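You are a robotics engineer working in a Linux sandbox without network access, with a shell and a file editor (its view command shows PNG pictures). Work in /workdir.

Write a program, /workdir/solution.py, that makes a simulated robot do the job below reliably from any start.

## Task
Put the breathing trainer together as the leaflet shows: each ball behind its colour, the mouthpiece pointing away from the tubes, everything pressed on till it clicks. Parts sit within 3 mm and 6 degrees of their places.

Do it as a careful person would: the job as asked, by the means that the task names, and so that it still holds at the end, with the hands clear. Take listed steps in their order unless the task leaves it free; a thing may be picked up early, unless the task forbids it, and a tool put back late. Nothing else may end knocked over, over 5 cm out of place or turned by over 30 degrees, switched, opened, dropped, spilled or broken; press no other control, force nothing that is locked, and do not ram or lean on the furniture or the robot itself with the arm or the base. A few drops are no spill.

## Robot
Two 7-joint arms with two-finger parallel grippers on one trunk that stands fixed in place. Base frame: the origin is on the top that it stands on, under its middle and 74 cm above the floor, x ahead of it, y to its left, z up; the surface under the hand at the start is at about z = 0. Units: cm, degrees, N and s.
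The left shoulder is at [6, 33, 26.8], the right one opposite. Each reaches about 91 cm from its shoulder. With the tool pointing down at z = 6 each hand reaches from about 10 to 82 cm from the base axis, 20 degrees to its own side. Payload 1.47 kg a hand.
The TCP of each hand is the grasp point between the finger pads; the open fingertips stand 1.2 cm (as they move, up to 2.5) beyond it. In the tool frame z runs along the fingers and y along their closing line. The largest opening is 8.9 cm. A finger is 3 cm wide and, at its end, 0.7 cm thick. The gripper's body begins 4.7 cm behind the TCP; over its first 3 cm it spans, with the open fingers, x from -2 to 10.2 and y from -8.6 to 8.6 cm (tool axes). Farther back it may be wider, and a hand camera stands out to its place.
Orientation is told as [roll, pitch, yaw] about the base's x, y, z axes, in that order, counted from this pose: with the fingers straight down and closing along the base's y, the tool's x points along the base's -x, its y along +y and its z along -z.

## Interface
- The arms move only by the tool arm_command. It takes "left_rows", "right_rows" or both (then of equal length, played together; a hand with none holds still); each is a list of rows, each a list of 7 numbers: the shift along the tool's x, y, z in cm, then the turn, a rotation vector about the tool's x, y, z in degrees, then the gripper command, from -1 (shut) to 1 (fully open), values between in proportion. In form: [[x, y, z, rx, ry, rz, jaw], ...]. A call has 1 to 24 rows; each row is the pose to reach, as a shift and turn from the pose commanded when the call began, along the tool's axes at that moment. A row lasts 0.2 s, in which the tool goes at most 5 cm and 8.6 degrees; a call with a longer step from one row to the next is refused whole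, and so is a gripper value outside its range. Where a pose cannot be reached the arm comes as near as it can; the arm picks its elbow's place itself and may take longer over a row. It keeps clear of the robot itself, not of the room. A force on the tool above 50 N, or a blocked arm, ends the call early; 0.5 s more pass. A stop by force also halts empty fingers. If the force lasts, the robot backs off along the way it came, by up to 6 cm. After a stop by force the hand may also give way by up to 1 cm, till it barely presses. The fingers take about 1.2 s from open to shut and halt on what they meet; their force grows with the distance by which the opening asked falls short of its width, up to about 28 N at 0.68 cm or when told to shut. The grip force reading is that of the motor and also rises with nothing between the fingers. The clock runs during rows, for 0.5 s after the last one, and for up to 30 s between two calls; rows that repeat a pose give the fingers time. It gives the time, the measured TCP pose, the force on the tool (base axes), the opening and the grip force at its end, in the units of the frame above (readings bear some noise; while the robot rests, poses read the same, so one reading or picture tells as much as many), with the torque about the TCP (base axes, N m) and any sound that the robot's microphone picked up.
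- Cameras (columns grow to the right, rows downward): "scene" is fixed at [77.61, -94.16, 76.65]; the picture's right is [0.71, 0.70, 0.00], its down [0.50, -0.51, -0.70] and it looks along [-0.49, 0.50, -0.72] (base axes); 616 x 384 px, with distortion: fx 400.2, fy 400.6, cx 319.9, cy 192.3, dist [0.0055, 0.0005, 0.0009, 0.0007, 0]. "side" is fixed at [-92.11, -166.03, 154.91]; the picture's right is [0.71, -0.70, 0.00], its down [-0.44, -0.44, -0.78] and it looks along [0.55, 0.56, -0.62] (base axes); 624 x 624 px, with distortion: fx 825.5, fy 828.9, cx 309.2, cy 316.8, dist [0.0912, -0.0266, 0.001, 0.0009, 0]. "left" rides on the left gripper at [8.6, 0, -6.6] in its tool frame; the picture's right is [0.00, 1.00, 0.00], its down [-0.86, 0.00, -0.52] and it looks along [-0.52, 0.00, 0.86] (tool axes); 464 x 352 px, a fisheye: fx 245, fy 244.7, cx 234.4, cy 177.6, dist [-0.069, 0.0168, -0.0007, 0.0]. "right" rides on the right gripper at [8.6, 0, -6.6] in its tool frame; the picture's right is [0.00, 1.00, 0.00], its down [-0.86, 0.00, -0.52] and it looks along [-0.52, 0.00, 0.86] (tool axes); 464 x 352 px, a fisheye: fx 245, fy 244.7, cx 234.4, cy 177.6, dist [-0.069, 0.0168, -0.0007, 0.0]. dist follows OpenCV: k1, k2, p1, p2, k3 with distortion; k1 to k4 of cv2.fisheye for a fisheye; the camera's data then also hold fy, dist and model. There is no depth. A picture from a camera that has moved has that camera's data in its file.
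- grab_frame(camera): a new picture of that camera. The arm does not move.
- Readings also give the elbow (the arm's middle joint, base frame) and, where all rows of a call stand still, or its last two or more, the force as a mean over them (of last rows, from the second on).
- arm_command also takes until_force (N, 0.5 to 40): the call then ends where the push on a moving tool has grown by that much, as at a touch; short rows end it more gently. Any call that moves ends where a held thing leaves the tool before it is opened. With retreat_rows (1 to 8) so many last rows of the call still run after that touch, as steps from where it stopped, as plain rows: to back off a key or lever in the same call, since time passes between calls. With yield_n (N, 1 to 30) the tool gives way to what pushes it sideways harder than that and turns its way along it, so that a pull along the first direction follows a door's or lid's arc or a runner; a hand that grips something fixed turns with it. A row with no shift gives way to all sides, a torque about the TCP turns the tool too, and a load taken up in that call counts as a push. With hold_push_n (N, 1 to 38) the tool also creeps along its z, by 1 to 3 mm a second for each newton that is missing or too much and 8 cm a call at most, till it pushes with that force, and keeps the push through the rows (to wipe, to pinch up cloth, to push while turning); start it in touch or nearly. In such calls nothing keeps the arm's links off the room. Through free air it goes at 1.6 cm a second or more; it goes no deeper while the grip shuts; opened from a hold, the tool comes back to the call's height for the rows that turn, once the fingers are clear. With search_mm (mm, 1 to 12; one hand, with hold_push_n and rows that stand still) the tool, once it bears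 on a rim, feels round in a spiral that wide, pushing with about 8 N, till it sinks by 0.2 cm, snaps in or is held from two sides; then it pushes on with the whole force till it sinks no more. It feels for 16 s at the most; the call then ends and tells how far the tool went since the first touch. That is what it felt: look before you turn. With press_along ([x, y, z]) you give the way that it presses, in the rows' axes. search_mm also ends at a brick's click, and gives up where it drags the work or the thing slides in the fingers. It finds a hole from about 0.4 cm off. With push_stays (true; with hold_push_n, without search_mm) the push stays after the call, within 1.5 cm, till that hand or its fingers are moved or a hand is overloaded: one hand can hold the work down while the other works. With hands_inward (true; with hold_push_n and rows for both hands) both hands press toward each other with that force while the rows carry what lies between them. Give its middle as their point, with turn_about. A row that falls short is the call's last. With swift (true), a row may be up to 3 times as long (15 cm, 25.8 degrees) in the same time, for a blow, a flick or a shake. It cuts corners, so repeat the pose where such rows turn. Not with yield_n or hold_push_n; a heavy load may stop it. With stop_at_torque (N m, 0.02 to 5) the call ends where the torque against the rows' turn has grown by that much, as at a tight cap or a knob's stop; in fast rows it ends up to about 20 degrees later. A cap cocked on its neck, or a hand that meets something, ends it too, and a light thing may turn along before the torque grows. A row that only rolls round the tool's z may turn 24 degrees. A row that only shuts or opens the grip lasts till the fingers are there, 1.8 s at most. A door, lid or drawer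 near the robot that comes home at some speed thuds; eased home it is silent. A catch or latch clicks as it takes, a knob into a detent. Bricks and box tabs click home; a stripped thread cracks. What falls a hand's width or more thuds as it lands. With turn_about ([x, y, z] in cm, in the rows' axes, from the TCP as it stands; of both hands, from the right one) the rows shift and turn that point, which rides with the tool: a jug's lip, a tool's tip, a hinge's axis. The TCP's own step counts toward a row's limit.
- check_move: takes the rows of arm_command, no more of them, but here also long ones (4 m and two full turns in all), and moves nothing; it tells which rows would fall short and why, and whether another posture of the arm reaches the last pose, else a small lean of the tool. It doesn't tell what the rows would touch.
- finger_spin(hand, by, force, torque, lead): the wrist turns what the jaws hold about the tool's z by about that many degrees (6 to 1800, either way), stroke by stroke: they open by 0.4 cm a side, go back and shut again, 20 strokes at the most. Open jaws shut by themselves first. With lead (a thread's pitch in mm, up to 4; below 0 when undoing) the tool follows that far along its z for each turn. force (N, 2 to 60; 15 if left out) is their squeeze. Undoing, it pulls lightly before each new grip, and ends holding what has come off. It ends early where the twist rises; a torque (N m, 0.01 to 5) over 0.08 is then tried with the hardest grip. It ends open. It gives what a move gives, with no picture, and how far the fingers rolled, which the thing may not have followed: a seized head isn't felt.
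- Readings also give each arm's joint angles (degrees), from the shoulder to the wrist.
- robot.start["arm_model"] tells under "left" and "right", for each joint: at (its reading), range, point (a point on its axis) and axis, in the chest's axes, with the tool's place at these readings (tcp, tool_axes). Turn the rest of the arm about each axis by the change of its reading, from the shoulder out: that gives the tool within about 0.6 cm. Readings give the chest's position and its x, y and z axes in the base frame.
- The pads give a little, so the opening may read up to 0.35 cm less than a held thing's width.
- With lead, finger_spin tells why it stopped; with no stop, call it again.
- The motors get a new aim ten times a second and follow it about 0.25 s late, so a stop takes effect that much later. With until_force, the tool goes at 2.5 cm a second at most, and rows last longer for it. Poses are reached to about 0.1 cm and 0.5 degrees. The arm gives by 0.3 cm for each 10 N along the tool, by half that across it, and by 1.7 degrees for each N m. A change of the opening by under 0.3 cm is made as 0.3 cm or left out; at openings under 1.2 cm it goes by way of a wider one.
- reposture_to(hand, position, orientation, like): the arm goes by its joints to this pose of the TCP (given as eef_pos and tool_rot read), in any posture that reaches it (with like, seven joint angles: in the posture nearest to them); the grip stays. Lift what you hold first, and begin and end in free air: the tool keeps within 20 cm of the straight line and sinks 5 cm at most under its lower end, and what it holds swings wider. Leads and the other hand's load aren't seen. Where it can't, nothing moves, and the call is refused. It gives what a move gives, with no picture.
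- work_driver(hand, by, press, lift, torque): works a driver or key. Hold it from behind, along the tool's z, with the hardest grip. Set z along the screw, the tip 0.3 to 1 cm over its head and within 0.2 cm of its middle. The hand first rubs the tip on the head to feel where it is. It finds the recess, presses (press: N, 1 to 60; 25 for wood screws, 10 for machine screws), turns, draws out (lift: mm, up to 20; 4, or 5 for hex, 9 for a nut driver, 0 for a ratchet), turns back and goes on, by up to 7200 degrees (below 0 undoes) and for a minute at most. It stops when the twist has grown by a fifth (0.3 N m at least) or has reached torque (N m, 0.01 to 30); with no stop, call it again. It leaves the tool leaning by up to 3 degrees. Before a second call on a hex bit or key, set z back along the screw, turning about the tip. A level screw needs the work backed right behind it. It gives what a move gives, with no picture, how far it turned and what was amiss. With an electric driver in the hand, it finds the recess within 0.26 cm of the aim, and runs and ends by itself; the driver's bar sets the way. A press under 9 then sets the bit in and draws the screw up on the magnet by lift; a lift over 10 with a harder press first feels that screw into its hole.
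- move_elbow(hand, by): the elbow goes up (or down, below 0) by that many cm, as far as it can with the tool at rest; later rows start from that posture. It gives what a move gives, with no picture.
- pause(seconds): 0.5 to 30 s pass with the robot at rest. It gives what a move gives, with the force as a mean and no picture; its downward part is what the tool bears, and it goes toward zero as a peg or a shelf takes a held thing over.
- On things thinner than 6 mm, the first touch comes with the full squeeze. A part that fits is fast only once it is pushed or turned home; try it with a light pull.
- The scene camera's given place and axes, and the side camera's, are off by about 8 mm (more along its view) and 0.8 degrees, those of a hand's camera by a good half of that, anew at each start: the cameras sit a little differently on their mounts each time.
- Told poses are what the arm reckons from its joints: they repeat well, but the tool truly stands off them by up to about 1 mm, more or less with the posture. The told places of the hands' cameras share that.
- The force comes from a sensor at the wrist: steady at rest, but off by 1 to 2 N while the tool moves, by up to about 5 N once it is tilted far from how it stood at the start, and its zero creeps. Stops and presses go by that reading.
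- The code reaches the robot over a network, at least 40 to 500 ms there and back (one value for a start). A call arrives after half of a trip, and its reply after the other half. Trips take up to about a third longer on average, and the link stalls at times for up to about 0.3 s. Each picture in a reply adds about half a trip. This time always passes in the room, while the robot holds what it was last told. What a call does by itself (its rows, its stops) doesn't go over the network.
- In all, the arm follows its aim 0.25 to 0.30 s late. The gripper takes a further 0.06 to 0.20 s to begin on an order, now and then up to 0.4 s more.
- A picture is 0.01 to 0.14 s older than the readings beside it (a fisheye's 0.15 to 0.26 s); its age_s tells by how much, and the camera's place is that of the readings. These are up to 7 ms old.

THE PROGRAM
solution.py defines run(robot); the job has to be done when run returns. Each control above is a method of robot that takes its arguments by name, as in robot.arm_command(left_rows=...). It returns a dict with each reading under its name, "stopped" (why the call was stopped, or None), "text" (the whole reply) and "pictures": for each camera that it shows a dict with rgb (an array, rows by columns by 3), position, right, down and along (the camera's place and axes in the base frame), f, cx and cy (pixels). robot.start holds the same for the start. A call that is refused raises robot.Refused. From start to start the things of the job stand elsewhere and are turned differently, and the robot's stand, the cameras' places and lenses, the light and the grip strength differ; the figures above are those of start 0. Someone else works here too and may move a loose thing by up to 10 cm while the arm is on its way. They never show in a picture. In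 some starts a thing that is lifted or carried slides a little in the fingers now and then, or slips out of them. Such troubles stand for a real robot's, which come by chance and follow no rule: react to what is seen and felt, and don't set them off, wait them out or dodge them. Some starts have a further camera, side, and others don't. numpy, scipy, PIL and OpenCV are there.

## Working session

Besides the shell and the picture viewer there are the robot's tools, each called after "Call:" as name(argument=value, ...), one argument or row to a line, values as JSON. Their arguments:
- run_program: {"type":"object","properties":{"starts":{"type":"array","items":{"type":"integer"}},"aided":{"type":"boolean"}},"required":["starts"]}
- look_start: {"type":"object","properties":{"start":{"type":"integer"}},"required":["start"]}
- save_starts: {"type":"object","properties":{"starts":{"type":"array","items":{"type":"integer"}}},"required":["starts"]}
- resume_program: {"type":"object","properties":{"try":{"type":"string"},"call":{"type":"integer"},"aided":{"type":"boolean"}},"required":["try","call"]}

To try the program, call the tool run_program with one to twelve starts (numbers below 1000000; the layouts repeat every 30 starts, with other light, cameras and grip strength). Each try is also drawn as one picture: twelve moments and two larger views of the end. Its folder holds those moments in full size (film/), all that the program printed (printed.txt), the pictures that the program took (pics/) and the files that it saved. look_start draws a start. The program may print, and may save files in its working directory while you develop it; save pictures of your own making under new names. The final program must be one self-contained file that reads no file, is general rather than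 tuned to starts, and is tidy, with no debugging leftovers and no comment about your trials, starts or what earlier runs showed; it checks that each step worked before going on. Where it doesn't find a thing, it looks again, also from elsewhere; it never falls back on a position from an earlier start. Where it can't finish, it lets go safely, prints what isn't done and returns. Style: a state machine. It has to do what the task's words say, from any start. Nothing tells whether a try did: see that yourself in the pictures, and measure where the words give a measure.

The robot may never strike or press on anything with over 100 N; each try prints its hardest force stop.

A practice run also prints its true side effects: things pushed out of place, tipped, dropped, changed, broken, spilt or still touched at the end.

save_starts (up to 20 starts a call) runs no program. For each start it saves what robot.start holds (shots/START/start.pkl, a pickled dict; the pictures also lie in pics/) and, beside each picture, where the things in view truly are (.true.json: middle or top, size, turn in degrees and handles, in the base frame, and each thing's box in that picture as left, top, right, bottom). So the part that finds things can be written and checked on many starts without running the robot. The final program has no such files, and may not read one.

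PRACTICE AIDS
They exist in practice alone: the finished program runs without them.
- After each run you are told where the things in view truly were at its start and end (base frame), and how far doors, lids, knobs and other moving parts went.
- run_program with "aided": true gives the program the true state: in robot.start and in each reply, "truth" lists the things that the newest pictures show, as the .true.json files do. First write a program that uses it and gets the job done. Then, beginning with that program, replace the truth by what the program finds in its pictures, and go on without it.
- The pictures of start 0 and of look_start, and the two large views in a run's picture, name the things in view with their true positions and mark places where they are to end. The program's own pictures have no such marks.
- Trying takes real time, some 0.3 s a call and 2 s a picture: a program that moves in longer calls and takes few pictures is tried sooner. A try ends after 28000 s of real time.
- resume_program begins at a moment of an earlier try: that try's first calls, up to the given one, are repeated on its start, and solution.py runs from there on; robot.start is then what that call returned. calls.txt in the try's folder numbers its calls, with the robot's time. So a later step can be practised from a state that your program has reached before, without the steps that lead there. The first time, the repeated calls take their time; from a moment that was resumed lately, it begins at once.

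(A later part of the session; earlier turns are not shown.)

```bash
cd /workdir; cat src/f_scene.py
```

```text
# ---------------------------------------------------------------- what is on the table

TABLE_AREA = ((-6.0, -96.0), (72.0, 36.0))
SURE_TABLE = ((12.0, -48.0), (42.0, -2.0))
TALLEST = 14.5
LEAFLET_WIDTH = 42.0
LEAFLET_TILT = 30.3
LEAFLET_LENGTH = 31.0
UNKNOWN_STANDS = [box(60, 160, 0, 27, 72, -30)]
ON_FLOOR = np.array([1.0, 1.0, 0, 0, 0, 10])
NEAR_FLOOR = ON_FLOOR + (0, 0, 0.4, 0, 0, 0)
TIPPED = NEAR_FLOOR + (0, 0, 0, 4, 4, 0)
LEAST_SEEN = 20
BALL_PAINT = -0.02
ACROSS_SIGHT = unit(np.cross(ALONG_Y, -CAMERA[:3, 3]))


def around(point, reach):
    return point[:2] - reach, point[:2] + reach


def colour_cast(views):
    """The table's colour as the camera renders it; the pictures are divided by it."""
    cells = Grid(*SURE_TABLE, 1.0).points().reshape(-1, 3)
    samples = []
    for view in views:
        pixels = view.pixels(cells)
        pixels = pixels[view.shows(pixels) & unblocked(view.camera[:3, 3], cells, view.blockers)].astype(int)
        samples.append(view.picture["rgb"][pixels[:, 1], pixels[:, 0]] + 1.0)
    colours = np.vstack(samples)
    return np.median(colours / colours.mean(axis=1, keepdims=True), axis=0)


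def bare_table(grid, views):
    """The cells that some view shows as part of the table's wide, even top."""
    (x0, y0), (x1, y1) = SURE_TABLE
    seeds = (grid.x > x0) & (grid.x < x1) & (grid.y > y0) & (grid.y < y1)
    bare, patches = np.zeros(seeds.shape, bool), []
    for view in views:
        shades = np.log(view.picture["rgb"] + 8.0).transpose(2, 0, 1)
        even = np.max([ndimage.gaussian_gradient_magnitude(shade, 1.3) for shade in shades], axis=0) < 0.016
        even &= abs(view.channel("blue")) < 0.12
        labels = ndimage.label(ndimage.binary_opening(even, iterations=2))[0]
        labels, weight = grid.project(view, labels.astype(np.float32), 0.0)
        patches.append(np.where((weight > 0.04) & (labels == labels.round()), labels, 0).astype(int))
    for labels in patches * 2:
        votes = np.bincount(labels[seeds | bare], minlength=labels.max() + 1)
        votes[0] = 0
        bare |= (votes > max(0.25 * votes.max(), 40))[labels]
    return bare


def stands(grid, bare):
    """The leaflet and other sheets that stand at the back, found as long straight borders of the bare table."""
    along = np.linspace(-0.5, 0.5, 21) * (LEAFLET_WIDTH - 2)
    end = LEAFLET_WIDTH / 2
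    inner = [(x, y) for x in (0, 1, 5) for y in along]
    outer = [(x, y) for x in (-1, -2, -2) for y in along]
    for side in (1, -1):
        inner += [(x, side * (end - 1.5)) for x in range(1, 8)]
        outer += [(x, side * (end + 2)) for x in range(1, 8)]
    yaws = np.arange(-24, 25, 2)
    scores = np.array([grid.contrast(1.0 - bare, inner @ turn.T, [outer @ turn.T], 1.0)
                       for turn in rot_z(yaws)[:, :2, :2]])
    feet = []
    for x, y, layer in grid.peaks(scores * (grid.x > 33) * (grid.x < 58), 20, 0.4):
        if all(abs(y - foot[1, 3]) > LEAFLET_WIDTH for foot in feet):
            feet.append(level(x, y, 0, yaws[layer]))
    sheet = [box(12, LEAFLET_WIDTH + 2, 0, LEAFLET_LENGTH, 6)]
    found = [solid for foot in feet for solid in put(foot @ pose(turn=rot_y(LEAFLET_TILT)), sheet)]
    return found if any(foot[1, 3] < 5 for foot in feet) else UNKNOWN_STANDS


def rest_of(kind, frame):
    axes = slice(2 if kind.form else 0, 3)
    return min(kind.rests, key=lambda rest: norm(rest.pose[2, axes] - frame[2, axes]))


def settled(kind, frame):
    """A pose, moved up or down to rest on the nearest floor."""
    floors = FLOORS[:1] if kind is BASE or kind is TRAY else FLOORS
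    gaps = floors + apply(rest_of(kind, frame).pose, kind.shape[0].centre)[2] - apply(frame, kind.shape[0].centre)[2]
    return shifted(frame, UP * gaps[np.argmin(abs(gaps))])


class Thing:
    def __init__(self, kind, frame):
        self.kind, self.pose = kind, frame
        self.is_sure = False

    @property
    def centre(self):
        return apply(self.pose, self.kind.shape[0].centre)

    @property
    def is_upright(self):
        return rest_of(self.kind, self.pose) is self.kind.rests[0]

    def count_in(self, things):
        """How many of some things are of this one's kind and at its place."""
        return sum(other.kind is self.kind and norm(other.centre - self.centre) < 3.3 for other in things)


def bodies_of(things):
    return [pair for thing in things if thing.kind is not TRAY for pair in bodies_at(thing.pose, thing.kind.shape)]


class Scene:
    """Where things are, as far as that is known. Seated parts ride on the base."""

    def __init__(self):
        self.grid = Grid(*TABLE_AREA, 0.75)
        self.bare = np.zeros(self.grid.x.shape, bool)
        self.stands = UNKNOWN_STANDS
        self.loose = []
        self.seated = []
        self.pegs = []
        self.last_seen = {}
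        self.mirages = []

    def of_kind(self, kind):
        return [thing for thing in self.loose if thing.kind is kind]

    def riders(self, thing):
        return [Thing(step.kind, thing.pose @ step.seat) for step in self.seated if thing.kind is BASE]

    def things(self, *without):
        return [one for thing in self.loose if thing not in without for one in (thing, *self.riders(thing))]

    def solids(self, *without):
        things = self.things(*without)
        pegs = self.pegs if any(thing.kind is TRAY for thing in things) else []
        return ROBOT_SOLIDS + self.stands + pegs + [
            solid for thing in things for solid in put(thing.pose, thing.kind.solids)]

    def overhead(self):
        """The obstacles for moves that pass over everything on the table, wherever it may be by now."""
        return Obstacles(ROBOT_SOLIDS + self.stands + [box(300, 300, -5, TALLEST)])

    def blockers(self, *without):
        return bodies_of(self.things(*without))

    def add(self, thing):
        """Notes a thing; the table under it counts as bare for when it has gone."""
        self.loose.append(thing)
        self.bare |= Obstacles(put(thing.pose, thing.kind.solids)).distance(self.grid.points(0.5)) < 2.5

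    def take(self, thing):
        """Notes that a thing is in the hand. A tube that stood on the tray leaves its peg bare."""
        self.loose.remove(thing)
        if thing.kind is TUBE and thing.is_upright and thing.pose[2, 3] > TRAY_TOP / 2:
            self.pegs += put(thing.pose, [cylinder(1.2, 0, 1.4)])

    def forget(self, thing):
        self.loose.remove(thing)
        if thing.kind is TRAY:
            self.pegs = []
        if thing.is_sure or thing.kind.name not in self.last_seen:
            self.last_seen[thing.kind.name] = thing.centre
        if not thing.is_sure:
            self.mirages.append(thing)

    def clearance(self, without):
        """For each cell: how far it is from anything that stands on the table, and from the table's edge."""
        to_unknown = ndimage.distance_transform_edt(np.pad(self.bare, 1))[1:-1, 1:-1] * self.grid.cell
        return np.minimum(to_unknown, Obstacles(self.solids(without)).distance(self.grid.points(0.5)))

    def map_table(self, views):
        self.bare = bare_table(self.grid, views)
        self.stands = stands(self.grid, self.bare)

    def fit(self, thing, views, spans):
        """Fits a thing to the views nearest to it; it may shift on its floor and turn about the vertical.

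        Two or more views also tell which floor that is, and how far a fallen thing is tipped.
        """
        kind, rest = thing.kind, rest_of(thing.kind, thing.pose)
        shape, spins = rest.shape or kind.shape, (1, 1, 1, 1, 1, rest.period > 0)
        nearest = sorted(views, key=lambda view: apart(view.camera, thing.pose))[:3]
        blockers = bodies_of(self.things(thing) + self.riders(thing))
        if len(views) == 1 and kind is not BASE:
            return fit_shape(shape, thing.pose, nearest, ON_FLOOR * spins, blockers, spans)
        free = fit_shape(shape, thing.pose, nearest, NEAR_FLOOR * spins if thing.is_upright else TIPPED, blockers, spans)
        if not believable(kind, free, 0.6):
            return free
        resting = fit_shape(shape, settled(kind, free.pose), nearest, ON_FLOOR * spins, blockers, spans[-2:])
        return free._replace(pose=resting.pose)

    def track(self, thing, views):
        """Corrects a thing's pose by the views; False if the last of them should show it there and does not."""
        fit = self.fit(thing, views[-1:], (10, 5, 2))
        if not believable(thing.kind, fit, 0.85):
            return fit.seen < LEAST_SEEN and thing.is_sure
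        if len(views) > 1:
            joint = self.fit(thing, views, (6, 3, 2))
            fit = joint if joint.score > 0.75 * fit.score else fit
        thing.pose, thing.is_sure = fit.pose, True
        return True

    def has_room(self, thing):
        """Whether a thing can be at its pose without reaching into another."""
        others = Obstacles(self.solids(*self.of_kind(TRAY)))
        inner = skin(put(thing.pose, thing.kind.solids))
        return others.distance(inner + (thing.centre - inner) * 0.2).min() > -0.2

    def on_pegs(self, views):
        """Fits of a tube on each place where the tray may have a peg, by the view that shows it best."""
        guesses = [tray.pose @ level(*place, TRAY_TOP) for tray in self.of_kind(TRAY) for place in PEG_PLACES]
        return [max((self.fit(Thing(TUBE, guess), [view], (6, 4, 2)) for view in views), key=merit) for guess in guesses]

    def spot(self, kind, views, area):
        """The things of a kind that the views show and that are not noted yet, the likeliest first."""
        fits = [self.fit(Thing(kind, guess), views, (6, 4, 2)) for rest in kind.rests for floor in rest.floors
                for guess in likely_poses(rest.shape or kind.shape, rest, floor, views, *area)]
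        fits = (self.on_pegs(views) if kind is TUBE else []) + sorted(fits, key=merit, reverse=True)
        found = []
        for fit in fits:
            thing = Thing(kind, fit.pose)
            if not thing.count_in(self.things() + found) and self.has_room(thing):
                if believable(kind, fit):
                    found.append(thing)
                elif believable(kind, fit, 0.6) and kind is not TUBE:
                    self.last_seen.setdefault(kind.name, thing.centre)
        return [thing for thing in found if thing.count_in(self.mirages) < 2]

    def study(self, thing, views):
        """Finds out afresh how a thing lies; False if the views do not show it at about its place."""
        kind = thing.kind
        self.loose.remove(thing)
        guesses = [level(*thing.centre[:2], floor, yaw) @ rest.pose
                   for rest in kind.rests for floor in rest.floors for yaw in range(0, rest.period or 1, 30)]
        guesses += [thing.pose, *(other.pose for other in self.spot(kind, views, around(thing.centre, 5)))]
        fits = [self.fit(Thing(kind, guess), views, (12, 8, 4, 2)) for guess in guesses]
        fits = [fit for fit in fits if believable(kind, fit) and thing.count_in([Thing(kind, fit.pose)])]
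        self.loose.append(thing)
        if fits:
            thing.pose, thing.is_sure = max(fits, key=merit).pose, True
        return bool(fits)

    def update(self, views, area, wanted):
        """Brings an area up to date: forgets what has gone, and looks for what is missing of each kind."""
        for kind, count in wanted if views else ():
            for thing in self.of_kind(kind):
                if (area[0] < thing.centre[:2]).all() and (thing.centre[:2] < area[1]).all():
                    fit = self.fit(thing, views, (6, 4, 2))
                    if fit.seen > 60 and fit.score < kind.least_score / 2:
                        self.forget(thing)
            missing = count - len(self.of_kind(kind))
            for thing in self.spot(kind, views, area)[:missing] if missing > 0 else ():
                self.add(thing)

    def shows_in_seat(self, step, views):
        """Whether the views show a step's part in its seat, straight and the right way round."""
        kind, seat = step.kind, self.of_kind(BASE)[0].pose @ step.seat
        if kind.form == "ball":
            points = apply(seat, np.vstack([circle(0.3, 0.3), circle(0.6, 0.3)]))
            return any(np.median(read(view.channel("paint"), view.pixels(points))) > BALL_PAINT for view in views)
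        blockers = [pair for pair in self.blockers() if not np.allclose(pair[0], seat)]
        fit = fit_shape(kind.shape, seat, views, (0.2, 0.2, 0.3, 2, 2, 0 if kind.form else 4), blockers, (5, 3, 2))
        miss = step_between(seat, fit.pose)
        return believable(kind, fit, 0.75) and norm(miss[:2]) < 0.5 and norm(miss[3:]) < 6


def merit(fit):
    return fit.score if fit.seen >= LEAST_SEEN else 0.0


def believable(kind, fit, strictness=1.0):
    return merit(fit) > kind.least_score * strictness


class Hold:
    """How a part sits in the fingers: its pose in the tool's frame.

    The camera sees it a little off that pose. This bias is learnt from a first view, before the part is lifted.
    """

    def __init__(self, route, frame, view, blockers):
        self.kind, self.grip, self.pose, self.bias = route.kind, route.grip, frame, np.eye(4)
        self.shape = self.kind.held_shape or self.kind.shape
        first = self._fit(view, blockers, (0.3, 0.2, 0.3, 1, 1, 0 if self.kind.form else 1))
        self.first_score = first.score
        if believable(self.kind, first):
            self.bias = first.pose @ inv(frame)
        self.first_match = self._match(view, blockers) or 1.0

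    def _match(self, view, blockers):
        """The share of the part's edges that are still in their place in the picture; None if they are hidden."""
        frame, hits = view.tool @ self.bias @ self.pose, []
        for piece in self.shape[:1] if self.kind is TUBE else self.shape:
            _, pixels, normals = edge_samples(piece, self.shape, frame, view, blockers)
            if piece.channel and len(pixels):
                hits += list(abs(edge_offsets(view, piece, pixels, normals, 3)) < 1.2)
        return np.mean(hits) if len(hits) > 10 else None

    def _fit(self, view, blockers, freedom, slide=np.eye(4), spans=(6, 3, 2)):
        middle = view.tool @ pose(apply(self.bias @ self.pose, self.grip.point))
        guess = middle @ slide @ inv(middle) @ view.tool @ self.bias @ self.pose
        pivot = middle @ pose(turn=rot_y(bearing(self.pose[(2, 0), 2])))
        turns = self.kind.form != "ball"
        fit = fit_shape(self.shape, guess, [view], np.multiply(freedom, (1, 1, 1, turns, turns, turns)),
                        blockers, spans, pivot)
        return fit._replace(pose=inv(view.tool) @ fit.pose)

    def update(self, view, blockers):
        """Follows a slide between the pads, if the view clearly shows one."""
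        match = self._match(view, blockers)
        if match is None or match > self.first_match * (0.4 if self.kind is TUBE else 0.8):
            return
        least_slide = 0.15 if match > self.first_match * 0.4 else 0.05
        freedom = (0.15, 0, 0.15, 0, 1.5, 3 * self.grip.rolls)
        best = self._fit(view, blockers, freedom, spans=(10, 5, 2))
        if best.seen >= LEAST_SEEN and best.score < 0.7 * self.first_score:
            for far, tip in product((0, -0.5, 0.5, -1, 1, -1.5, 1.5), (0, -10, 10, -22, 22)):
                fit = self._fit(view, blockers, freedom, pose(far * ACROSS_SIGHT, rot_y(tip)), (10, 5, 2))
                if believable(self.kind, fit) and fit.score > max(best.score + 0.05, 0.8 * self.first_score):
                    best = fit
        frame, marks = inv(self.bias) @ best.pose, [(0, 0, 0), self.grip.point, self.shape[-1].centre]
        slide = norm(apply(frame, marks) - apply(self.pose, marks), axis=1).max()
        if believable(self.kind, best) and slide > least_slide:
            self.pose = frame
```

```bash
cd /workdir; cat src/g_plan.py
```

```text
# ---------------------------------------------------------------- planning

WAY_ROOM = 2.0
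VIEW_CHANGES = ((0, 0), (5, 0), (10, 0), (16, 0), (8, 22), (16, 22))
LEANS = (0, 11, -11, 22, -22, 31, -31, 40, -40, -52, -58)
HANDY_LEAN = 35
MOST_LEAN = 62
MOST_SLIDE = 0.9
OPENING = 1.6
RELEASE = 1.0
SLACK = 0.2
REGRASP_COST = 3.0
ENTERED = 0.3


def room_at(joints, balls, obstacles):
    tool = link_poses(joints)[7]
    return min(hand_room([tool], balls, obstacles)[0], arm_room(joints, balls, obstacles))


def swing_is_clear(start, end, balls, obstacles):
    """Whether the straight way in joint space stays near the straight line and clear of everything."""
    postures = np.linspace(start, end, int(abs(end - start).max() / 4) + 4)
    tools = np.array([link_poses(joints)[7] for joints in postures])
    track = tools[:, :3, 3]
    if norm(track - np.linspace(track[0], track[-1], len(track)), axis=1).max() > 17:
        return False
    if track[:, 2].min() < min(track[0, 2], track[-1, 2]) - 3:
        return False
    room = np.minimum(hand_room(tools, balls, obstacles), [arm_room(q, balls, obstacles) for q in postures])
    return room.min() > min(WAY_ROOM, room[0], room[-1]) - 0.2


def way_stations(start, goal, spares):
    """Postures to go by when the direct swing is not clear: some plain ones, and spare ones strewn round them."""
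    def above(joints):
        return posture(shifted(link_poses(joints)[7], 10 * UP))

    def raised(joints):
        heading = bearing(link_poses(joints)[7][:3, 3] - SHOULDER)
        return np.r_[heading, RAISED_JOINTS, np.clip(joints[6] + heading - joints[0] - joints[2], -160, 160)]

    first, last = raised(start), raised(goal)
    plain = [q for q in (above(goal), last, (first + last) / 2, first, above(start)) if q is not None]
    chance = np.random.default_rng(spares)
    strewn = chance.choice([start, goal, *plain], spares) + chance.normal(0, (18, 14, 0, 14, 8, 14, 25), (spares, 7))
    return plain + list(strewn.clip(JOINT_LOW + 8, JOINT_HIGH - 8))


def find_way(start, goal, stations, is_clear):
    """The fewest stations, and then the goal, with a clear swing to each from the one before; empty if none."""
    ways = [[start]]
    for way in ways:
        if is_clear(way[-1], goal):
            return way[1:] + [goal]
        reached = [is_clear(way[-1], station) for station in stations]
        ways += [way + [station] for station in compress(stations, reached)]
        stations = list(compress(stations, np.logical_not(reached)))
    return []


def stood_off(tool, balls):
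    """The nearest pose at this height with the room to the robot's own body that it needs for a swing."""
    for far in range(6):
        tools = [shifted(tool, step) for step in circle(far, count=12)]
        room = hand_room(tools, balls, Obstacles(ROBOT_SOLIDS))
        if room.max() > WAY_ROOM and posture(tools[room.argmax()]) is not None:
            return tools[room.argmax()]
    return tool


def travel(arm, goal, balls, obstacles):
    """Takes the arm to a posture. Close to the robot's own body the hand goes in straight lines."""
    tool = link_poses(goal)[7]
    leaving, arriving = stood_off(arm.tool, balls), stood_off(tool, balls)
    if apart(leaving, arm.tool):
        arm.glide(leaving, TOUCH)
    swing_over(arm, posture(arriving) if apart(arriving, tool) else goal, balls, obstacles)
    if apart(arriving, tool):
        arm.glide(tool, TOUCH)


def swing_over(arm, goal, balls, obstacles):
    """Swings the arm to a posture, by as few stations as keep it clear."""
    refused = []

    def is_clear(start, end):
        untried = all(abs(np.r_[start, end] - swing).max() > 4 for swing in refused)
        return untried and swing_is_clear(start, end, balls, obstacles)

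    for spares in (0, 0, 40, 120):
        stations = [q for q in way_stations(arm.joints, goal, spares) if room_at(q, balls, obstacles) > WAY_ROOM]
        for station in find_way(arm.joints, goal, stations, is_clear):
            if not arm.swing(station):
                refused.append(np.r_[arm.joints, station])
                break
            if station is goal:
                return
    raise NoWay("there is no clear way for the arm")


def view_pose(target, heading, distance, slant):
    """The tool pose from which the camera sees a point, clear above the fingers in its picture."""
    turn = tool_turn(heading, slant - 23)
    eye = target + rot_z(heading) @ rot_y(slant) @ UP * distance
    return pose(eye - turn @ CAMERA[:3, 3], turn)


def view_postures(target, heading, distance, slant, balls, obstacles):
    """The clear postures for looking at a point from about that heading, the best first."""
    options = []
    for (farther, flatter), aside in product(VIEW_CHANGES, range(-180, 180, 15)):
        joints = posture(view_pose(target, heading + aside, distance + farther, slant + flatter))
        if joints is not None and room_at(joints, balls, obstacles) > WAY_ROOM:
            options.append((abs(aside) / 40 + farther / 4 + flatter / 5 + strain(joints), joints))
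    return [joints for _, joints in sorted(options, key=lambda option: option[0])]


# A visit: the hand swings to the hover posture, goes straight down to the tool pose, and comes back up.
# part is the pose of the part that is taken or left there.
Visit = namedtuple("Visit", "tool part hover cost")
Route = namedtuple("Route", "kind grip pick place cost")
Plan = namedtuple("Plan", "thing route to_seat")


def slides(lean, sink, height):
    """How far off the pads' middle to take a point so that their low corner stays less than a height under it."""
    if not lean:
        return 0.0, 0.6, -0.6
    angle = np.radians(abs(lean))
    least = max(PAD_HALF_WIDTH + (sink * np.cos(angle) - height) / np.sin(angle), 0)
    return [-np.sign(lean) * slide for slide in (least, least + 0.4) if slide < MOST_SLIDE]


def grasps(kind, frame):
    """(cost, grip, tool pose) for each way to take a part with a level closing line, the plainest first."""
    options, bottom = [], max(skin(put(frame, kind.solids))[:, 2].min(), 0)
    for rank, grip in enumerate(kind.grips):
        axis = UP if kind.form == "ball" else frame[:3, 2]
        closing = np.cross(axis, UP) if grip.closing is None else frame[:3, :3] @ grip.closing
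        if abs(closing[2]) > 0.2:
            continue
        headings = np.arange(0, 360, 15) if norm(closing) < 0.2 else bearing(closing) + np.array([90, -90])
        contact = apply(frame, grip.point)
        for lean in LEANS:
            for heading, slide in product(headings, slides(lean, grip.sink, contact[2] - bottom - 0.16)):
                tool = pose(contact, tool_turn(heading, lean)) @ pose((slide, 0, grip.sink - tip_reach(grip.width)))
                options.append((rank + abs(lean) / 25 + 1.5 * abs(slide), grip, tool))
    return sorted(options, key=lambda option: option[0])


def laden(gap, kind, hold):
    """Balls that fill the hand together with what it holds."""
    points = skin(put(hold, kind.solids))
    return np.vstack([hand_balls(gap), np.c_[points, np.zeros(len(points)), np.full(len(points), 0.2)]])


def rise_for(tool, balls, height):
    """How far a tool must rise for the hand and its load to pass over that height."""
    return height + 1.5 - (apply(tool, balls[:, :3])[:, 2] - balls[:, 3]).min()


def carry_height(kind):
    return 3.5 if kind.name == BASE.name else TALLEST


def plan_visit(tool, kind, frame, grip, opening, obstacles, slack=0.0):
    """The visit to a tool pose, or None if the hand or the arm lacks more room for it than the slack."""
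    fingers = np.vstack([hand_balls(grip.width), hand_balls(grip.width + opening)])
    if between(tool[:3, 2], -UP) > MOST_LEAN or hand_room([tool], fingers, obstacles)[0] < -slack:
        return None
    rise = max(rise_for(tool, laden(grip.width, kind, inv(tool) @ frame), carry_height(kind)),
               rise_for(tool, fingers, TALLEST), 3.5)
    postures = [posture(shifted(tool, UP * z)) for z in (-0.5, rise / 2, rise)]
    if any(joints is None for joints in postures) or abs(np.diff(postures, axis=0)).max() > 45:
        return None
    room = min(hand_room([shifted(tool, UP * z) for z in np.linspace(0, rise, 9)], fingers, obstacles).min(),
               *(arm_room(joints, fingers, obstacles) for joints in postures))
    if room < -slack:
        return None
    return Visit(tool, frame, postures[-1], strain(np.array(postures)).max() + 2 * max(1 - room, 0) ** 2)


def like_poses(kind, goal, hold):
    """The poses in which a held part fills the same place as at the goal."""
    spins = range(0, 360, 15)
    if kind.form == "ball":
        return [pose(goal[:3, 3], tool_turn(spin, lean) @ hold[:3, :3]) for spin in spins for lean in LEANS[:3]]
    return [goal @ level(yaw=spin) for spin in spins] if kind.form == "round" else [goal]


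def shun(tool, failed):
    """The extra cost of a tool pose that is like some that have failed."""
    return 3 * sum(norm(step_between(tool, other) * (3, 3, 3, 1, 1, 1)) < 25 for other in failed)


def plan_place(kind, grip, hold, goal, obstacles, slack=0.0, failed=()):
    """The best visit that brings a held part to a goal, or None."""
    visits = (plan_visit(frame @ inv(hold), kind, frame, grip, RELEASE, obstacles, slack)
              for frame in like_poses(kind, goal, hold))
    return cheapest(visit._replace(cost=visit.cost + (between(visit.tool[:3, 2], -UP) / 30) ** 2
                                   + shun(visit.tool, failed)) for visit in visits if visit)


def plan_picks(kind, frame, obstacles, failed=(), slack=0.0):
    """The best pick for each different hold, as routes without a place. Picks like the failed ones are shunned."""
    best = {}
    for cost, grip, tool in grasps(kind, frame):
        first_column = {"ball": 3, "round": 2}.get(kind.form, 0)
        likeness = (*grip.point, grip.width, *(inv(tool) @ frame)[:3, first_column:].round(1).flat)
        pick = plan_visit(tool, kind, frame, grip, OPENING, obstacles, slack)
        if pick:
            cost += pick.cost + shun(tool, failed)
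            if likeness not in best or cost < best[likeness].cost:
                best[likeness] = Route(kind, grip, pick, None, cost)
    return sorted(best.values(), key=lambda route: route.cost)


def plan_route(picks, goal, obstacles):
    """The best way to go on from one of the picks to a goal, or None."""
    best = None
    for route in picks:
        if best and route.cost >= best.cost:
            break
        place = plan_place(route.kind, route.grip, inv(route.pick.tool) @ route.pick.part, goal, obstacles)
        if place and (not best or route.cost + place.cost < best.cost):
            best = route._replace(place=place, cost=route.cost + place.cost)
    return best


def first_grip(kind):
    return kind._replace(grips=kind.grips[:1])


def plan_seating(picks, goal, obstacles):
    return plan_route([route for route in picks if route.grip is route.kind.grips[0]], goal, obstacles)


def can_grip(kind, frame, opening, obstacles, most_lean=MOST_LEAN):
    return any(plan_visit(tool, kind, frame, grip, opening, obstacles) for _, grip, tool in grasps(kind, frame)
               if between(tool[:3, 2], -UP) < most_lean)


def free_poses(scene, kind, near, without=None, rest=None):
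    """Poses on bare table for a part, the handiest first; upright, if no other rest is given."""
    grid, clearance, rest = scene.grid, scene.clearance(without), rest or kind.rests[0]
    outline = np.unique(skin(put(rest.pose, kind.solids))[:, :2].round(), axis=0)
    spots = grid.points()[::4, ::4, :2][clearance[::4, ::4] > 3]
    handiness = (abs(norm(spots - SHOULDER[:2], axis=1) - 30) / 8 + norm(spots - near[:2], axis=1) / 15
                 + (18 - spots[:, 0]).clip(0) / 6)
    options = []
    for yaw in range(0, 360, 30) if rest.period else (0,):
        cells = (spots[:, None] + outline @ rot_z(yaw)[:2, :2].T - TABLE_AREA[0]) / grid.cell
        room = read(clearance, cells[..., ::-1]).min(axis=1)
        costs = handiness + (5 - room).clip(0) / 1.5
        options += [(cost, *spot, yaw) for cost, spot in zip(costs[room > 1], spots[room > 1])]
    return [level(x, y, 0, yaw) @ rest.pose for _, x, y, yaw in sorted(options)]


def plan_parking(scene, hold, near):
    """The visit that puts a held part down on some bare table."""
    obstacles = Obstacles(scene.solids())
    for spot in free_poses(scene, hold.kind, near)[:96]:
        visit = plan_place(hold.kind, hold.grip, hold.pose, spot, obstacles, SLACK)
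        if visit:
            return visit
    return None


def plan_push(kind, frame, obstacles):
    """The visit that sets the shut fingertips on the top of a part, or None."""
    top = apply(frame, UP * skin(kind.solids)[:, 2].max())
    tools = (pose(top + UP * (0.6 + 0.015 * lean), tool_turn(heading, lean)) @ level(z=-tip_reach(0))
             for lean in (0, 11, 22, 31) for heading in range(0, 360, 15))
    visits = (plan_visit(tool, kind, frame, Grip(None, None, 0.0, 0.0), 0.0, obstacles) for tool in tools)
    return cheapest(visit._replace(cost=visit.cost + between(visit.tool[:3, 2], -UP) / 8) for visit in visits if visit)


def plan_regrasp(scene, thing, picks, goal):
    """The route to a rest from which a new hold can bring a part to the goal, or a step nearer to that."""
    kind, obstacles = thing.kind, Obstacles(scene.solids(thing))
    ranks = [rest is rest_of(kind, thing.pose) for rest in kind.rests].index(True) + 1
    spots = [free_poses(scene, kind, thing.centre, thing, rest) for rest in kind.rests[:ranks]]

    def ways(picks, ranks, turns):
        """The routes to the first few rests from which there is a way onward, with the cost of that."""
        for rank in range(ranks if picks else 0):
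            for number, spot in enumerate(spots[rank][:turns if kind.rests[rank].period else turns // 8]):
                route = plan_route(picks, spot, obstacles)
                if route and onward(rank, number):
                    yield route._replace(cost=route.cost + onward(rank, number).cost + REGRASP_COST)

    @lru_cache(maxsize=None)
    def onward(rank, number):
        if rank:
            return next(ways(plan_picks(kind, spots[rank][number], obstacles), rank, 16), None)
        return plan_seating(plan_picks(first_grip(kind), spots[0][number], obstacles), goal, obstacles)

    return cheapest(ways(picks, ranks, 96), 5)


def cheapest(options, count=None):
    return min(islice(options, count), key=lambda option: option.cost, default=None)


def assembly(steps):
    """The base and the parts of some steps, as one part."""
    solids = BASE.solids + [solid for step in steps for solid in put(step.seat, step.kind.solids)]
    covered = [step for step in steps if step.kind is COVER]
    grips = [grip._replace(point=apply(step.seat, grip.point)) for step in covered for grip in COVER.grips[:1]]
    return BASE._replace(solids=solids, grips=grips or BASE.grips)


def is_roomy(scene, frame, steps, margin):
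    """Whether the hand has room for all steps that are left, with the base at this pose."""
    fixed = [solid._replace(radius=solid.radius + margin) for solid in ROBOT_SOLIDS + scene.stands]
    return all(can_grip(first_grip(step.kind), frame @ step.release, RELEASE,
                        Obstacles(fixed + put(frame, assembly(steps[:number]).solids)), HANDY_LEAN)
               for number, step in reversed(list(enumerate(steps))) if number >= len(scene.seated))


def plan_base_move(scene, base, thing, steps, failed):
    """The route that brings the base to where the rest of the job, and the next part, can be got at."""
    kind, obstacles, bystanders = assembly(scene.seated), Obstacles(scene.solids(base)), scene.solids(base, thing)
    if not can_grip(thing.kind, thing.pose, OPENING, Obstacles(bystanders)):
        return None
    picks = plan_picks(kind, base.pose, obstacles, failed)
    for spot in free_poses(scene, kind, base.centre, base)[:300]:
        route = plan_route(picks, spot, obstacles)
        if route and is_roomy(scene, spot, steps, 2.5) and can_grip(
                thing.kind, thing.pose, OPENING, Obstacles(bystanders + put(spot, kind.solids))):
            return route
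    return None


def plan_next(scene, thing, steps, failed):
    """What to move next, by which route, and whether that ends in the part's seat; None if nothing helps."""
    base = scene.of_kind(BASE)[0]
    goal = base.pose @ steps[len(scene.seated)].release
    obstacles = Obstacles(scene.solids(thing))
    easy_picks = plan_picks(thing.kind, thing.pose, obstacles, failed)

    def move_base():
        route = plan_base_move(scene, base, thing, steps, failed)
        return route and Plan(base, route, False)

    def move_part(picks):
        route = plan_seating(picks, goal, obstacles)
        detour = None if route and thing.is_upright else plan_regrasp(scene, thing, picks, goal)
        return Plan(thing, detour, False) if detour else route and Plan(thing, route, True)

    if easy_picks and is_roomy(scene, base.pose, steps, 1.0):
        return move_part(easy_picks) or move_base()
    return move_base() or move_part(easy_picks or plan_picks(thing.kind, thing.pose, obstacles, failed, SLACK))


# A touch on a seat's rim: where the part was, how high it stood, and the way toward the opening that was felt.
Probe = namedtuple("Probe", "place height toward")


def next_probe(probes):
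    """Where the seat's opening most likely is, as a level step from where it was seen."""
    cells = Grid((-0.8, -0.8), (0.81, 0.81), 0.02).points()[..., :2]
    belief = (1 + (norm(cells, axis=2) / 0.25) ** 2) ** -2
    for probe in probes:
        dip = max(other.height for other in probes) - probe.height
        distance = norm(cells - probe.place, axis=2)
        if dip < ENTERED:
            belief *= 1.02 - np.exp(-(distance / 0.09) ** 4)
            belief *= np.exp(0.7 * unit(cells - probe.place) @ probe.toward / max(norm(probe.toward), 1))
        if dip > 0.08:
            belief *= 0.2 + np.exp(-(distance / 0.2) ** 2)
    return cells.reshape(-1, 2)[ndimage.gaussian_filter(belief, 3).argmax()]
```

```bash
cd /workdir; cat src/h_job.py
```

```text
# ---------------------------------------------------------------- the job

SURVEY_SPOTS = ((26, -74), (33, -56), (24, -38), (33, -20), (24, -2), (30, 12))
EXTRA_FORCES = (5, 8, 13)
MOST_PROBES = 14
MOST_TRIES = 4
MOST_SETBACKS = 14


class State(Enum):
    PREPARE = auto()
    SURVEY = auto()
    STUDY_BASE = auto()
    CHOOSE = auto()
    FIND = auto()
    VERIFY = auto()
    PICK = auto()
    CARRY = auto()
    ALIGN = auto()
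    DROP_IN = auto()
    FEEL = auto()
    SQUARE_UP = auto()
    PRESS_ON = auto()
    SET_DOWN = auto()
    CHECK = auto()
    PUSH_HOME = auto()
    REFASTEN = auto()
    RECOVER = auto()
    INSPECT = auto()
    GIVE_UP = auto()
    DONE = auto()


def outward(point):
    """The heading at which the camera stands beyond a point, seen from the arm's foot."""
    return bearing(np.subtract(point[:2], SHOULDER[:2]))


def dot_colours(base, views):
    """The colours of the base's three dots, in the order of the sockets."""
    dots = apply(base.pose, [(*dot, DOT_TOP) for dot in DOTS])
    strength = {colour: sum(read(view.channel(colour), view.pixels(dots)).clip(0) for view in views)
                for colour in COLOURS}
    return max(permutations(COLOURS), key=lambda order: sum(strength[colour][i] for i, colour in enumerate(order)))


class Job:
    """The state machine. Each state is a method that returns the next state."""

    def __init__(self, robot):
        self.robot, self.arm, self.lens, self.scene = robot, Arm(robot), Lens(robot.start), Scene()
        self.survey_views = []
        self.steps = []
        self.plan = None
        self.hold = None
        self.place = None
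        self.sought = None
        self.doubted = None
        self.maybe_in_seat = False
        self.setbacks = 0
        self.failed = []
        self.tries = 0
        self.presses = 0

    def run(self):
        state = State.PREPARE
        while state is not State.DONE:
            try:
                state = getattr(self, state.name.lower())()
            except (Trouble, self.robot.Refused) as trouble:
                print(f"{state.name.lower()}: {trouble}")
                self.setbacks += 1
                state = State.RECOVER if self.setbacks <= MOST_SETBACKS else State.GIVE_UP

    # ---- helpers

    @property
    def step(self):
        return self.steps[len(self.scene.seated)]

    @property
    def base(self):
        return self.scene.of_kind(BASE)[0]

    def wanted(self, kind):
        """How many things of a kind should be lying about."""
        left = sum(step.kind is kind for step in self.steps[len(self.scene.seated):])
        held = bool(self.hold) and self.plan.thing.kind is kind
        return (1 if kind is BASE or kind is TRAY else left) - held

    def hand(self):
        gap = round(self.arm.gap, 1)
        return laden(gap, self.hold.kind, self.hold.pose) if self.hold else hand_balls(gap)

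    def way_obstacles(self):
        low = self.hold and carry_height(self.hold.kind) < TALLEST
        return Obstacles(self.scene.solids()) if low else self.scene.overhead()

    def swing_to(self, joints):
        travel(self.arm, joints, self.hand(), self.way_obstacles())

    def rise(self):
        """Goes straight up till the hand and its load are over everything."""
        rise = max(rise_for(self.arm.tool, self.hand(), carry_height(self.hold.kind) if self.hold else TALLEST),
                   rise_for(self.arm.tool, hand_balls(round(self.arm.gap, 1)), TALLEST))
        if rise > 0.3:
            self.arm.reach(shifted(self.arm.tool, UP * rise), within=1.0)

    def look(self):
        """Takes a picture, and with it measures how a held part sits."""
        view = View(self.arm.picture(), self.lens, self.arm.gap)
        if self.hold:
            self.hold.update(view, self.scene.blockers())
            view.blockers += bodies_at(view.tool @ self.hold.pose, self.hold.kind.shape)
        return view

    def look_at(self, point, headings, distance, slant):
        """The views of a point from about each of the headings, as far as the arm can get there."""
        views = []
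        for heading in headings:
            for joints in view_postures(point, heading, distance, slant, self.hand(), self.way_obstacles())[:15:5]:
                with suppress(NoWay):
                    self.swing_to(joints)
                    views.append(self.look())
                    break
        return views

    def look_over_table(self):
        spots = SURVEY_SPOTS if self.arm.tool[1, 3] < SHOULDER[1] else SURVEY_SPOTS[::-1]
        return [view for spot in spots for view in self.look_at(np.r_[spot, 0], [outward(spot) / 2], 42, 0)]

    def searches(self, places):
        """Ever wider looks for something that may be at one of some places, as (views, area) pairs."""
        for headings, place in product(np.array([(-50, 50), (140, -140)]), places):
            yield self.look_at(np.r_[place[:2], 4], outward(place) + headings, 27, 22), around(place, 16)
        yield self.look_over_table(), TABLE_AREA
        cells = self.scene.grid.points()[10::22, 10::22][ndimage.maximum_filter(self.scene.bare, 9)[10::22, 10::22]]
        for cell in sorted(cells[cells[:, 0] < 50], key=lambda cell: norm(cell - (places or cells)[0])):
            yield self.look_at(cell + 4 * UP, [outward(cell)], 28, 15), around(cell, 13)

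    def miss(self, thing):
        """Forgets a thing that is not where it was, and has it looked for."""
        self.scene.forget(thing)
        raise Trouble(f"the {thing.kind.name} is not where it was")

    def follow(self, thing, views):
        """Measures a thing anew; the last of the views must show it."""
        if not self.scene.track(thing, views):
            self.miss(thing)

    def aim(self):
        """The tool pose that brings the held part to its place."""
        return (self.base.pose if self.plan.to_seat else np.eye(4)) @ self.place @ inv(self.hold.pose)

    def height(self):
        """How far the held part is above its place."""
        return self.arm.tool[2, 3] - self.aim()[2, 3]

    def let_go(self):
        self.arm.ease_off()
        width, self.hold = self.hold.grip.width, None
        self.arm.open_to(width + RELEASE)
        self.rise()

    def push_on(self, step):
        """Presses with the shut fingertips on the part in a step's seat; False if they did not meet it."""
        kind, self.arm.clicked = step.kind, False
        visit = plan_push(kind, self.base.pose @ step.seat, Obstacles(self.scene.solids()))
        if not visit:
            return False
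        place = inv(self.base.pose) @ visit.tool
        self.arm.open_to(0)
        self.swing_to(visit.hover)
        self.follow(self.base, [self.look()])
        self.arm.reach(shifted(self.base.pose @ place, UP * kind.entry), TOUCH)
        met = self.arm.sink(kind.entry + 1.0, kind.force + EXTRA_FORCES[-1])
        self.rise()
        return met

    def step_done(self):
        self.scene.last_seen.pop(self.step.kind.name, None)
        self.scene.seated.append(self.step)
        self.maybe_in_seat, self.setbacks, self.failed = False, 0, []
        return State.CHOOSE

    # ---- states

    def prepare(self):
        self.arm.rise_and_park_left()
        return State.SURVEY

    def survey(self):
        views = self.survey_views = self.look_over_table()
        self.lens.cast = colour_cast(views)
        self.scene.map_table(views)
        self.scene.update(views, TABLE_AREA, [(BASE, 1)])
        return State.CHOOSE

    def study_base(self):
        """Looks at the base from all round, to learn the dots' colours and how the camera sits."""
        base, views = self.base, []
        for heading, distance, slant in ((-170, 24, 20), (-90, 24, 20), (0, 24, 20), (-90, 38, 0)):
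            views += self.look_at(base.centre, [bearing(base.pose[:3, 0]) + heading], distance, slant)
        fit = fit_shape(BASE.shape, base.pose, views, ON_FLOOR, spans=(32, 24, 16, 12, 8, 4, 3, 2), calibrate=True)
        if not believable(BASE, fit, 1.45):
            self.lens.offset = np.eye(4)
            self.miss(base)
        base.pose = fit.pose
        self.steps = leaflet_steps(dot_colours(base, views))
        kinds = [TRAY, COVER, FILTER, MOUTHPIECE, *BALLS.values()]
        self.scene.update(self.survey_views, TABLE_AREA, [(kind, 1) for kind in kinds])
        return State.CHOOSE

    def choose(self):
        if not self.scene.of_kind(BASE) and not (self.hold and self.plan.thing.kind is BASE):
            self.sought = BASE
            return State.FIND
        if not self.steps:
            return State.STUDY_BASE
        if self.hold:
            return State.CARRY
        if self.maybe_in_seat:
            return State.CHECK
        if self.arm.popped:
            return State.REFASTEN
        if len(self.scene.seated) == len(self.steps):
            return State.INSPECT
        things = self.scene.of_kind(self.step.kind)
        if not things:
            self.sought = self.step.kind
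            return State.FIND
        things.sort(key=lambda thing: apart(thing.pose, self.base.pose))
        for thing in things:
            self.plan = (thing.is_sure or thing.is_upright) and plan_next(self.scene, thing, self.steps, self.failed)
            if not (thing.is_sure or self.plan and self.plan.to_seat):
                self.doubted = thing
                return State.VERIFY
            if self.plan:
                return State.PICK
        self.miss(things[0])

    def find(self):
        kinds = [BASE, TRAY, COVER, FILTER, MOUTHPIECE, *BALLS.values(), TUBE] if self.steps else [BASE]
        places = [self.scene.last_seen[self.sought.name]] if self.sought.name in self.scene.last_seen else []
        if TRAY_TOP in self.sought.rests[0].floors:
            places += [tray.centre for tray in self.scene.of_kind(TRAY)]
        for views, area in self.searches(places):
            self.scene.update(views, area, [(kind, self.wanted(kind)) for kind in kinds])
            if self.scene.of_kind(self.sought):
                return State.CHOOSE
        self.scene.mirages.clear()
        self.setbacks += MOST_SETBACKS // 3
        raise Trouble(f"the {self.sought.name} is nowhere to be seen")

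    def verify(self):
        """Has a close look at a thing before anything is moved for its sake."""
        thing = self.doubted
        views = self.look_at(thing.centre, outward(thing.centre) + np.array([-100, 0, 100]), 20, 22)
        if not self.scene.study(thing, views):
            self.miss(thing)
        return State.CHOOSE

    def pick(self):
        thing, route = self.plan.thing, self.plan.route
        hold = inv(route.pick.tool) @ route.pick.part
        self.failed.append(route.pick.tool)
        self.arm.open_to(route.grip.width + OPENING)
        self.swing_to(route.pick.hover)
        views = [self.look()]
        self.follow(thing, views)
        if apart(thing.pose @ inv(hold), route.pick.tool) > 0.8:
            raise Trouble(f"the {thing.kind.name} has shifted")
        top = skin(put(thing.pose, route.kind.solids))[:, 2].max()
        tool = thing.pose @ inv(hold)
        self.arm.reach(shifted(tool, UP * rise_for(tool, self.hand(), top - 0.5)), TOUCH)
        self.follow(thing, views + [self.look()])
        self.arm.land(thing.pose @ inv(hold))
        self.arm.close_on(route.grip.width)
        self.failed.pop()
        hold = inv(self.arm.tool) @ thing.pose
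        hold = shifted(hold, apply(hold, route.grip.point) * (0, -1, 0))
        self.hold, self.tries = Hold(route, hold, self.look(), self.scene.blockers(thing)), 0
        self.scene.take(thing)
        self.rise()
        return State.CARRY

    def carry(self):
        self.look()
        self.tries += 1
        hold, route, visit = self.hold, self.plan.route, None
        goal = self.base.pose @ self.step.release if self.plan.to_seat else route.place.part
        if self.tries <= MOST_TRIES and not self.arm.popped:
            obstacles = Obstacles(self.scene.solids())
            visit = plan_place(hold.kind, hold.grip, hold.pose, goal, obstacles, SLACK, self.failed)
        if not visit:
            self.plan = self.plan._replace(to_seat=False)
            back = route.pick._replace(part=route.pick.tool @ hold.pose)
            visit = self.tries <= MOST_TRIES + 2 and plan_parking(self.scene, hold, self.arm.tool[:3, 3]) or back
        self.failed.append(visit.tool)
        self.place = inv(self.base.pose) @ visit.part if self.plan.to_seat else visit.part
        self.swing_to(visit.hover)
        return State.ALIGN if self.plan.to_seat else State.SET_DOWN

    def align(self):
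        kind, hovering = self.step.kind, self.aim()
        views = [self.look()]
        self.follow(self.base, views)
        if norm(step_between(hovering, self.aim()) * (1, 1, 1, 0.15, 0.15, 0.15)) > 1.2:
            raise Trouble(f"the base or the {kind.name} has shifted")
        self.arm.reach(shifted(self.aim(), UP * (kind.entry + 1.4)), TOUCH)
        self.follow(self.base, views + [self.look()])
        return State.FEEL if kind.force else State.DROP_IN

    def drop_in(self):
        self.arm.land(self.aim())
        self.follow(self.base, [self.look()])
        if apart(self.arm.tool, self.aim()) > 0.6:
            raise Trouble(f"the {self.hold.kind.name} is not over its tube")
        self.maybe_in_seat = True
        self.let_go()
        return State.CHECK

    def feel(self):
        """Lowers the part at one spot after another till it enters its seat."""
        kind, probes = self.step.kind, []
        self.arm.clicked, self.presses, rim = False, 0, kind.entry
        for _ in range(MOST_PROBES):
            tip = self.hold.pose[:3, 3]
            over = shifted(self.aim(), np.r_[next_probe(probes), rim + (0.4 if probes else 0.75)])
            self.arm.reach(over, TOUCH, within=0.08, tip=tip)
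            bearing_point = self.arm.bear_down(self.height() + 0.5, tip)
            if self.height() < -0.7:
                raise Trouble(f"the {kind.name} met nothing at its seat")
            if self.arm.popped:
                raise Trouble("a part has come loose")
            if self.arm.clicked or self.height() < rim - ENTERED:
                return State.SQUARE_UP if self.hold.grip.rolls and not self.arm.clicked else State.PRESS_ON
            place = apply(self.arm.tool, tip) - apply(self.aim(), tip)
            probes.append(Probe(place[:2], place[2], bearing_point * kind.hint))
            rim = max(rim, place[2])
            self.arm.glide(shifted(self.arm.tool, UP * (rim + 0.7 - self.height())))
            self.look()
        raise Trouble(f"the {kind.name} did not find its seat")

    def square_up(self):
        """Turns an entered part about its foot till it stands straight and points the right way."""
        kind = self.step.kind
        for _ in range(4):
            self.arm.ease_off()
            self.follow(self.base, [self.look()])
            part = self.arm.tool @ self.hold.pose
            miss = step_between(self.base.pose @ self.place, part)
            entered = norm(miss[:2]) < 0.5 and miss[2] < kind.entry - ENTERED / 2 and norm(miss[3:5]) < 8
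            if self.arm.clicked or entered and norm(miss[3:]) < 2:
                return State.PRESS_ON
            if not entered:
                raise Trouble(f"the {kind.name} is not in its seat")
            self.arm.glide(part @ pose(turn=rot_vector(-miss[3:])) @ inv(self.hold.pose))
        raise Trouble(f"the {kind.name} does not stand straight")

    def press_on(self):
        """Presses, harder each time, till the part clicks."""
        if not self.arm.clicked and self.presses < len(EXTRA_FORCES):
            force = self.step.kind.force + EXTRA_FORCES[self.presses]
            self.presses += 1
            self.arm.sink(max(self.height(), 0) + 0.15, force - max(self.arm.force[2], 0))
            if not self.arm.clicked:
                return State.SQUARE_UP
        self.maybe_in_seat = True
        self.let_go()
        return self.step_done() if self.arm.clicked else State.CHECK

    def set_down(self):
        thing = self.plan.thing
        self.look()
        self.arm.reach(shifted(self.aim(), UP * 2), TOUCH)
        self.look()
        if self.arm.glide(shifted(self.aim(), UP * 0.7), TOUCH) and not self.arm.sink(2.0, 2.5):
            raise Trouble(f"the {thing.kind.name} did not come to rest")
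        thing.pose = self.place
        self.scene.add(thing)
        self.setbacks += 1
        self.failed.pop()
        self.let_go()
        return State.CHOOSE if self.setbacks <= MOST_SETBACKS else State.GIVE_UP

    def check(self):
        """Looks whether a part that has left the hand without a click is in its seat."""
        step = self.step
        for heading in (-90, -120):
            centre = apply(self.base.pose @ step.seat, step.kind.shape[0].centre)
            views = self.look_at(centre, [bearing(self.base.pose[:3, 0]) + heading], 22, 40)
            self.follow(self.base, views)
            if self.scene.shows_in_seat(step, views):
                return State.PUSH_HOME if step.kind.force else self.step_done()
        self.maybe_in_seat = False
        self.scene.last_seen.setdefault(step.kind.name, centre)
        return State.CHOOSE

    def push_home(self):
        """Presses on a part that stands in its seat."""
        self.maybe_in_seat = self.push_on(self.step)
        if not self.arm.clicked:
            raise Trouble(f"the {self.step.kind.name} did not click home")
        return self.step_done()

    def refasten(self):
        """Presses once more on each seated part that can be got at, since one of them has come loose."""
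        for step in self.scene.seated:
            if step.kind.force:
                self.push_on(step)
        self.arm.popped = False
        return State.CHOOSE

    def recover(self):
        if self.hold and not self.arm.held_width:
            self.scene.last_seen[self.plan.thing.kind.name] = apply(self.arm.tool, self.hold.pose[:3, 3])
            self.hold, self.maybe_in_seat = None, self.plan.to_seat
        if not self.hold and self.arm.jaw == -1 and self.arm.gap > 0.5:
            self.arm.open_to(self.arm.gap + RELEASE)
        self.rise()
        return State.CHOOSE if self.survey_views else State.PREPARE

    def inspect(self):
        """Looks the whole trainer over."""
        views = self.look_at(self.base.centre + 5 * UP, bearing(self.base.pose[:3, 0]) + np.array([-130, -50]), 24, 35)
        self.follow(self.base, views)
        doubtful = ", ".join(step.name for step in self.steps if not self.scene.shows_in_seat(step, views))
        print(f"All steps are made, but these do not look right: {doubtful}" if doubtful else "The trainer is together.")
        return State.DONE

    def give_up(self):
        """Puts down what is held, takes the hand clear and tells what is left."""
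        with suppress(Trouble, self.robot.Refused):
            visit = self.hold and self.arm.held_width and plan_parking(self.scene, self.hold, self.arm.tool[:3, 3])
            if visit:
                self.rise()
                self.swing_to(visit.hover)
        with suppress(Trouble, self.robot.Refused):
            if self.hold and self.arm.held_width:
                self.arm.glide(shifted(self.arm.tool, -UP * self.arm.tool[2, 3]), touch=3)
        with suppress(Trouble, self.robot.Refused):
            self.hold = None
            self.arm.open_to(self.arm.gap + RELEASE)
            self.rise()
        print("Not done:", ", ".join(step.name for step in self.steps[len(self.scene.seated):]) or "everything")
        return State.DONE


def run(robot):
    Job(robot).run()
```

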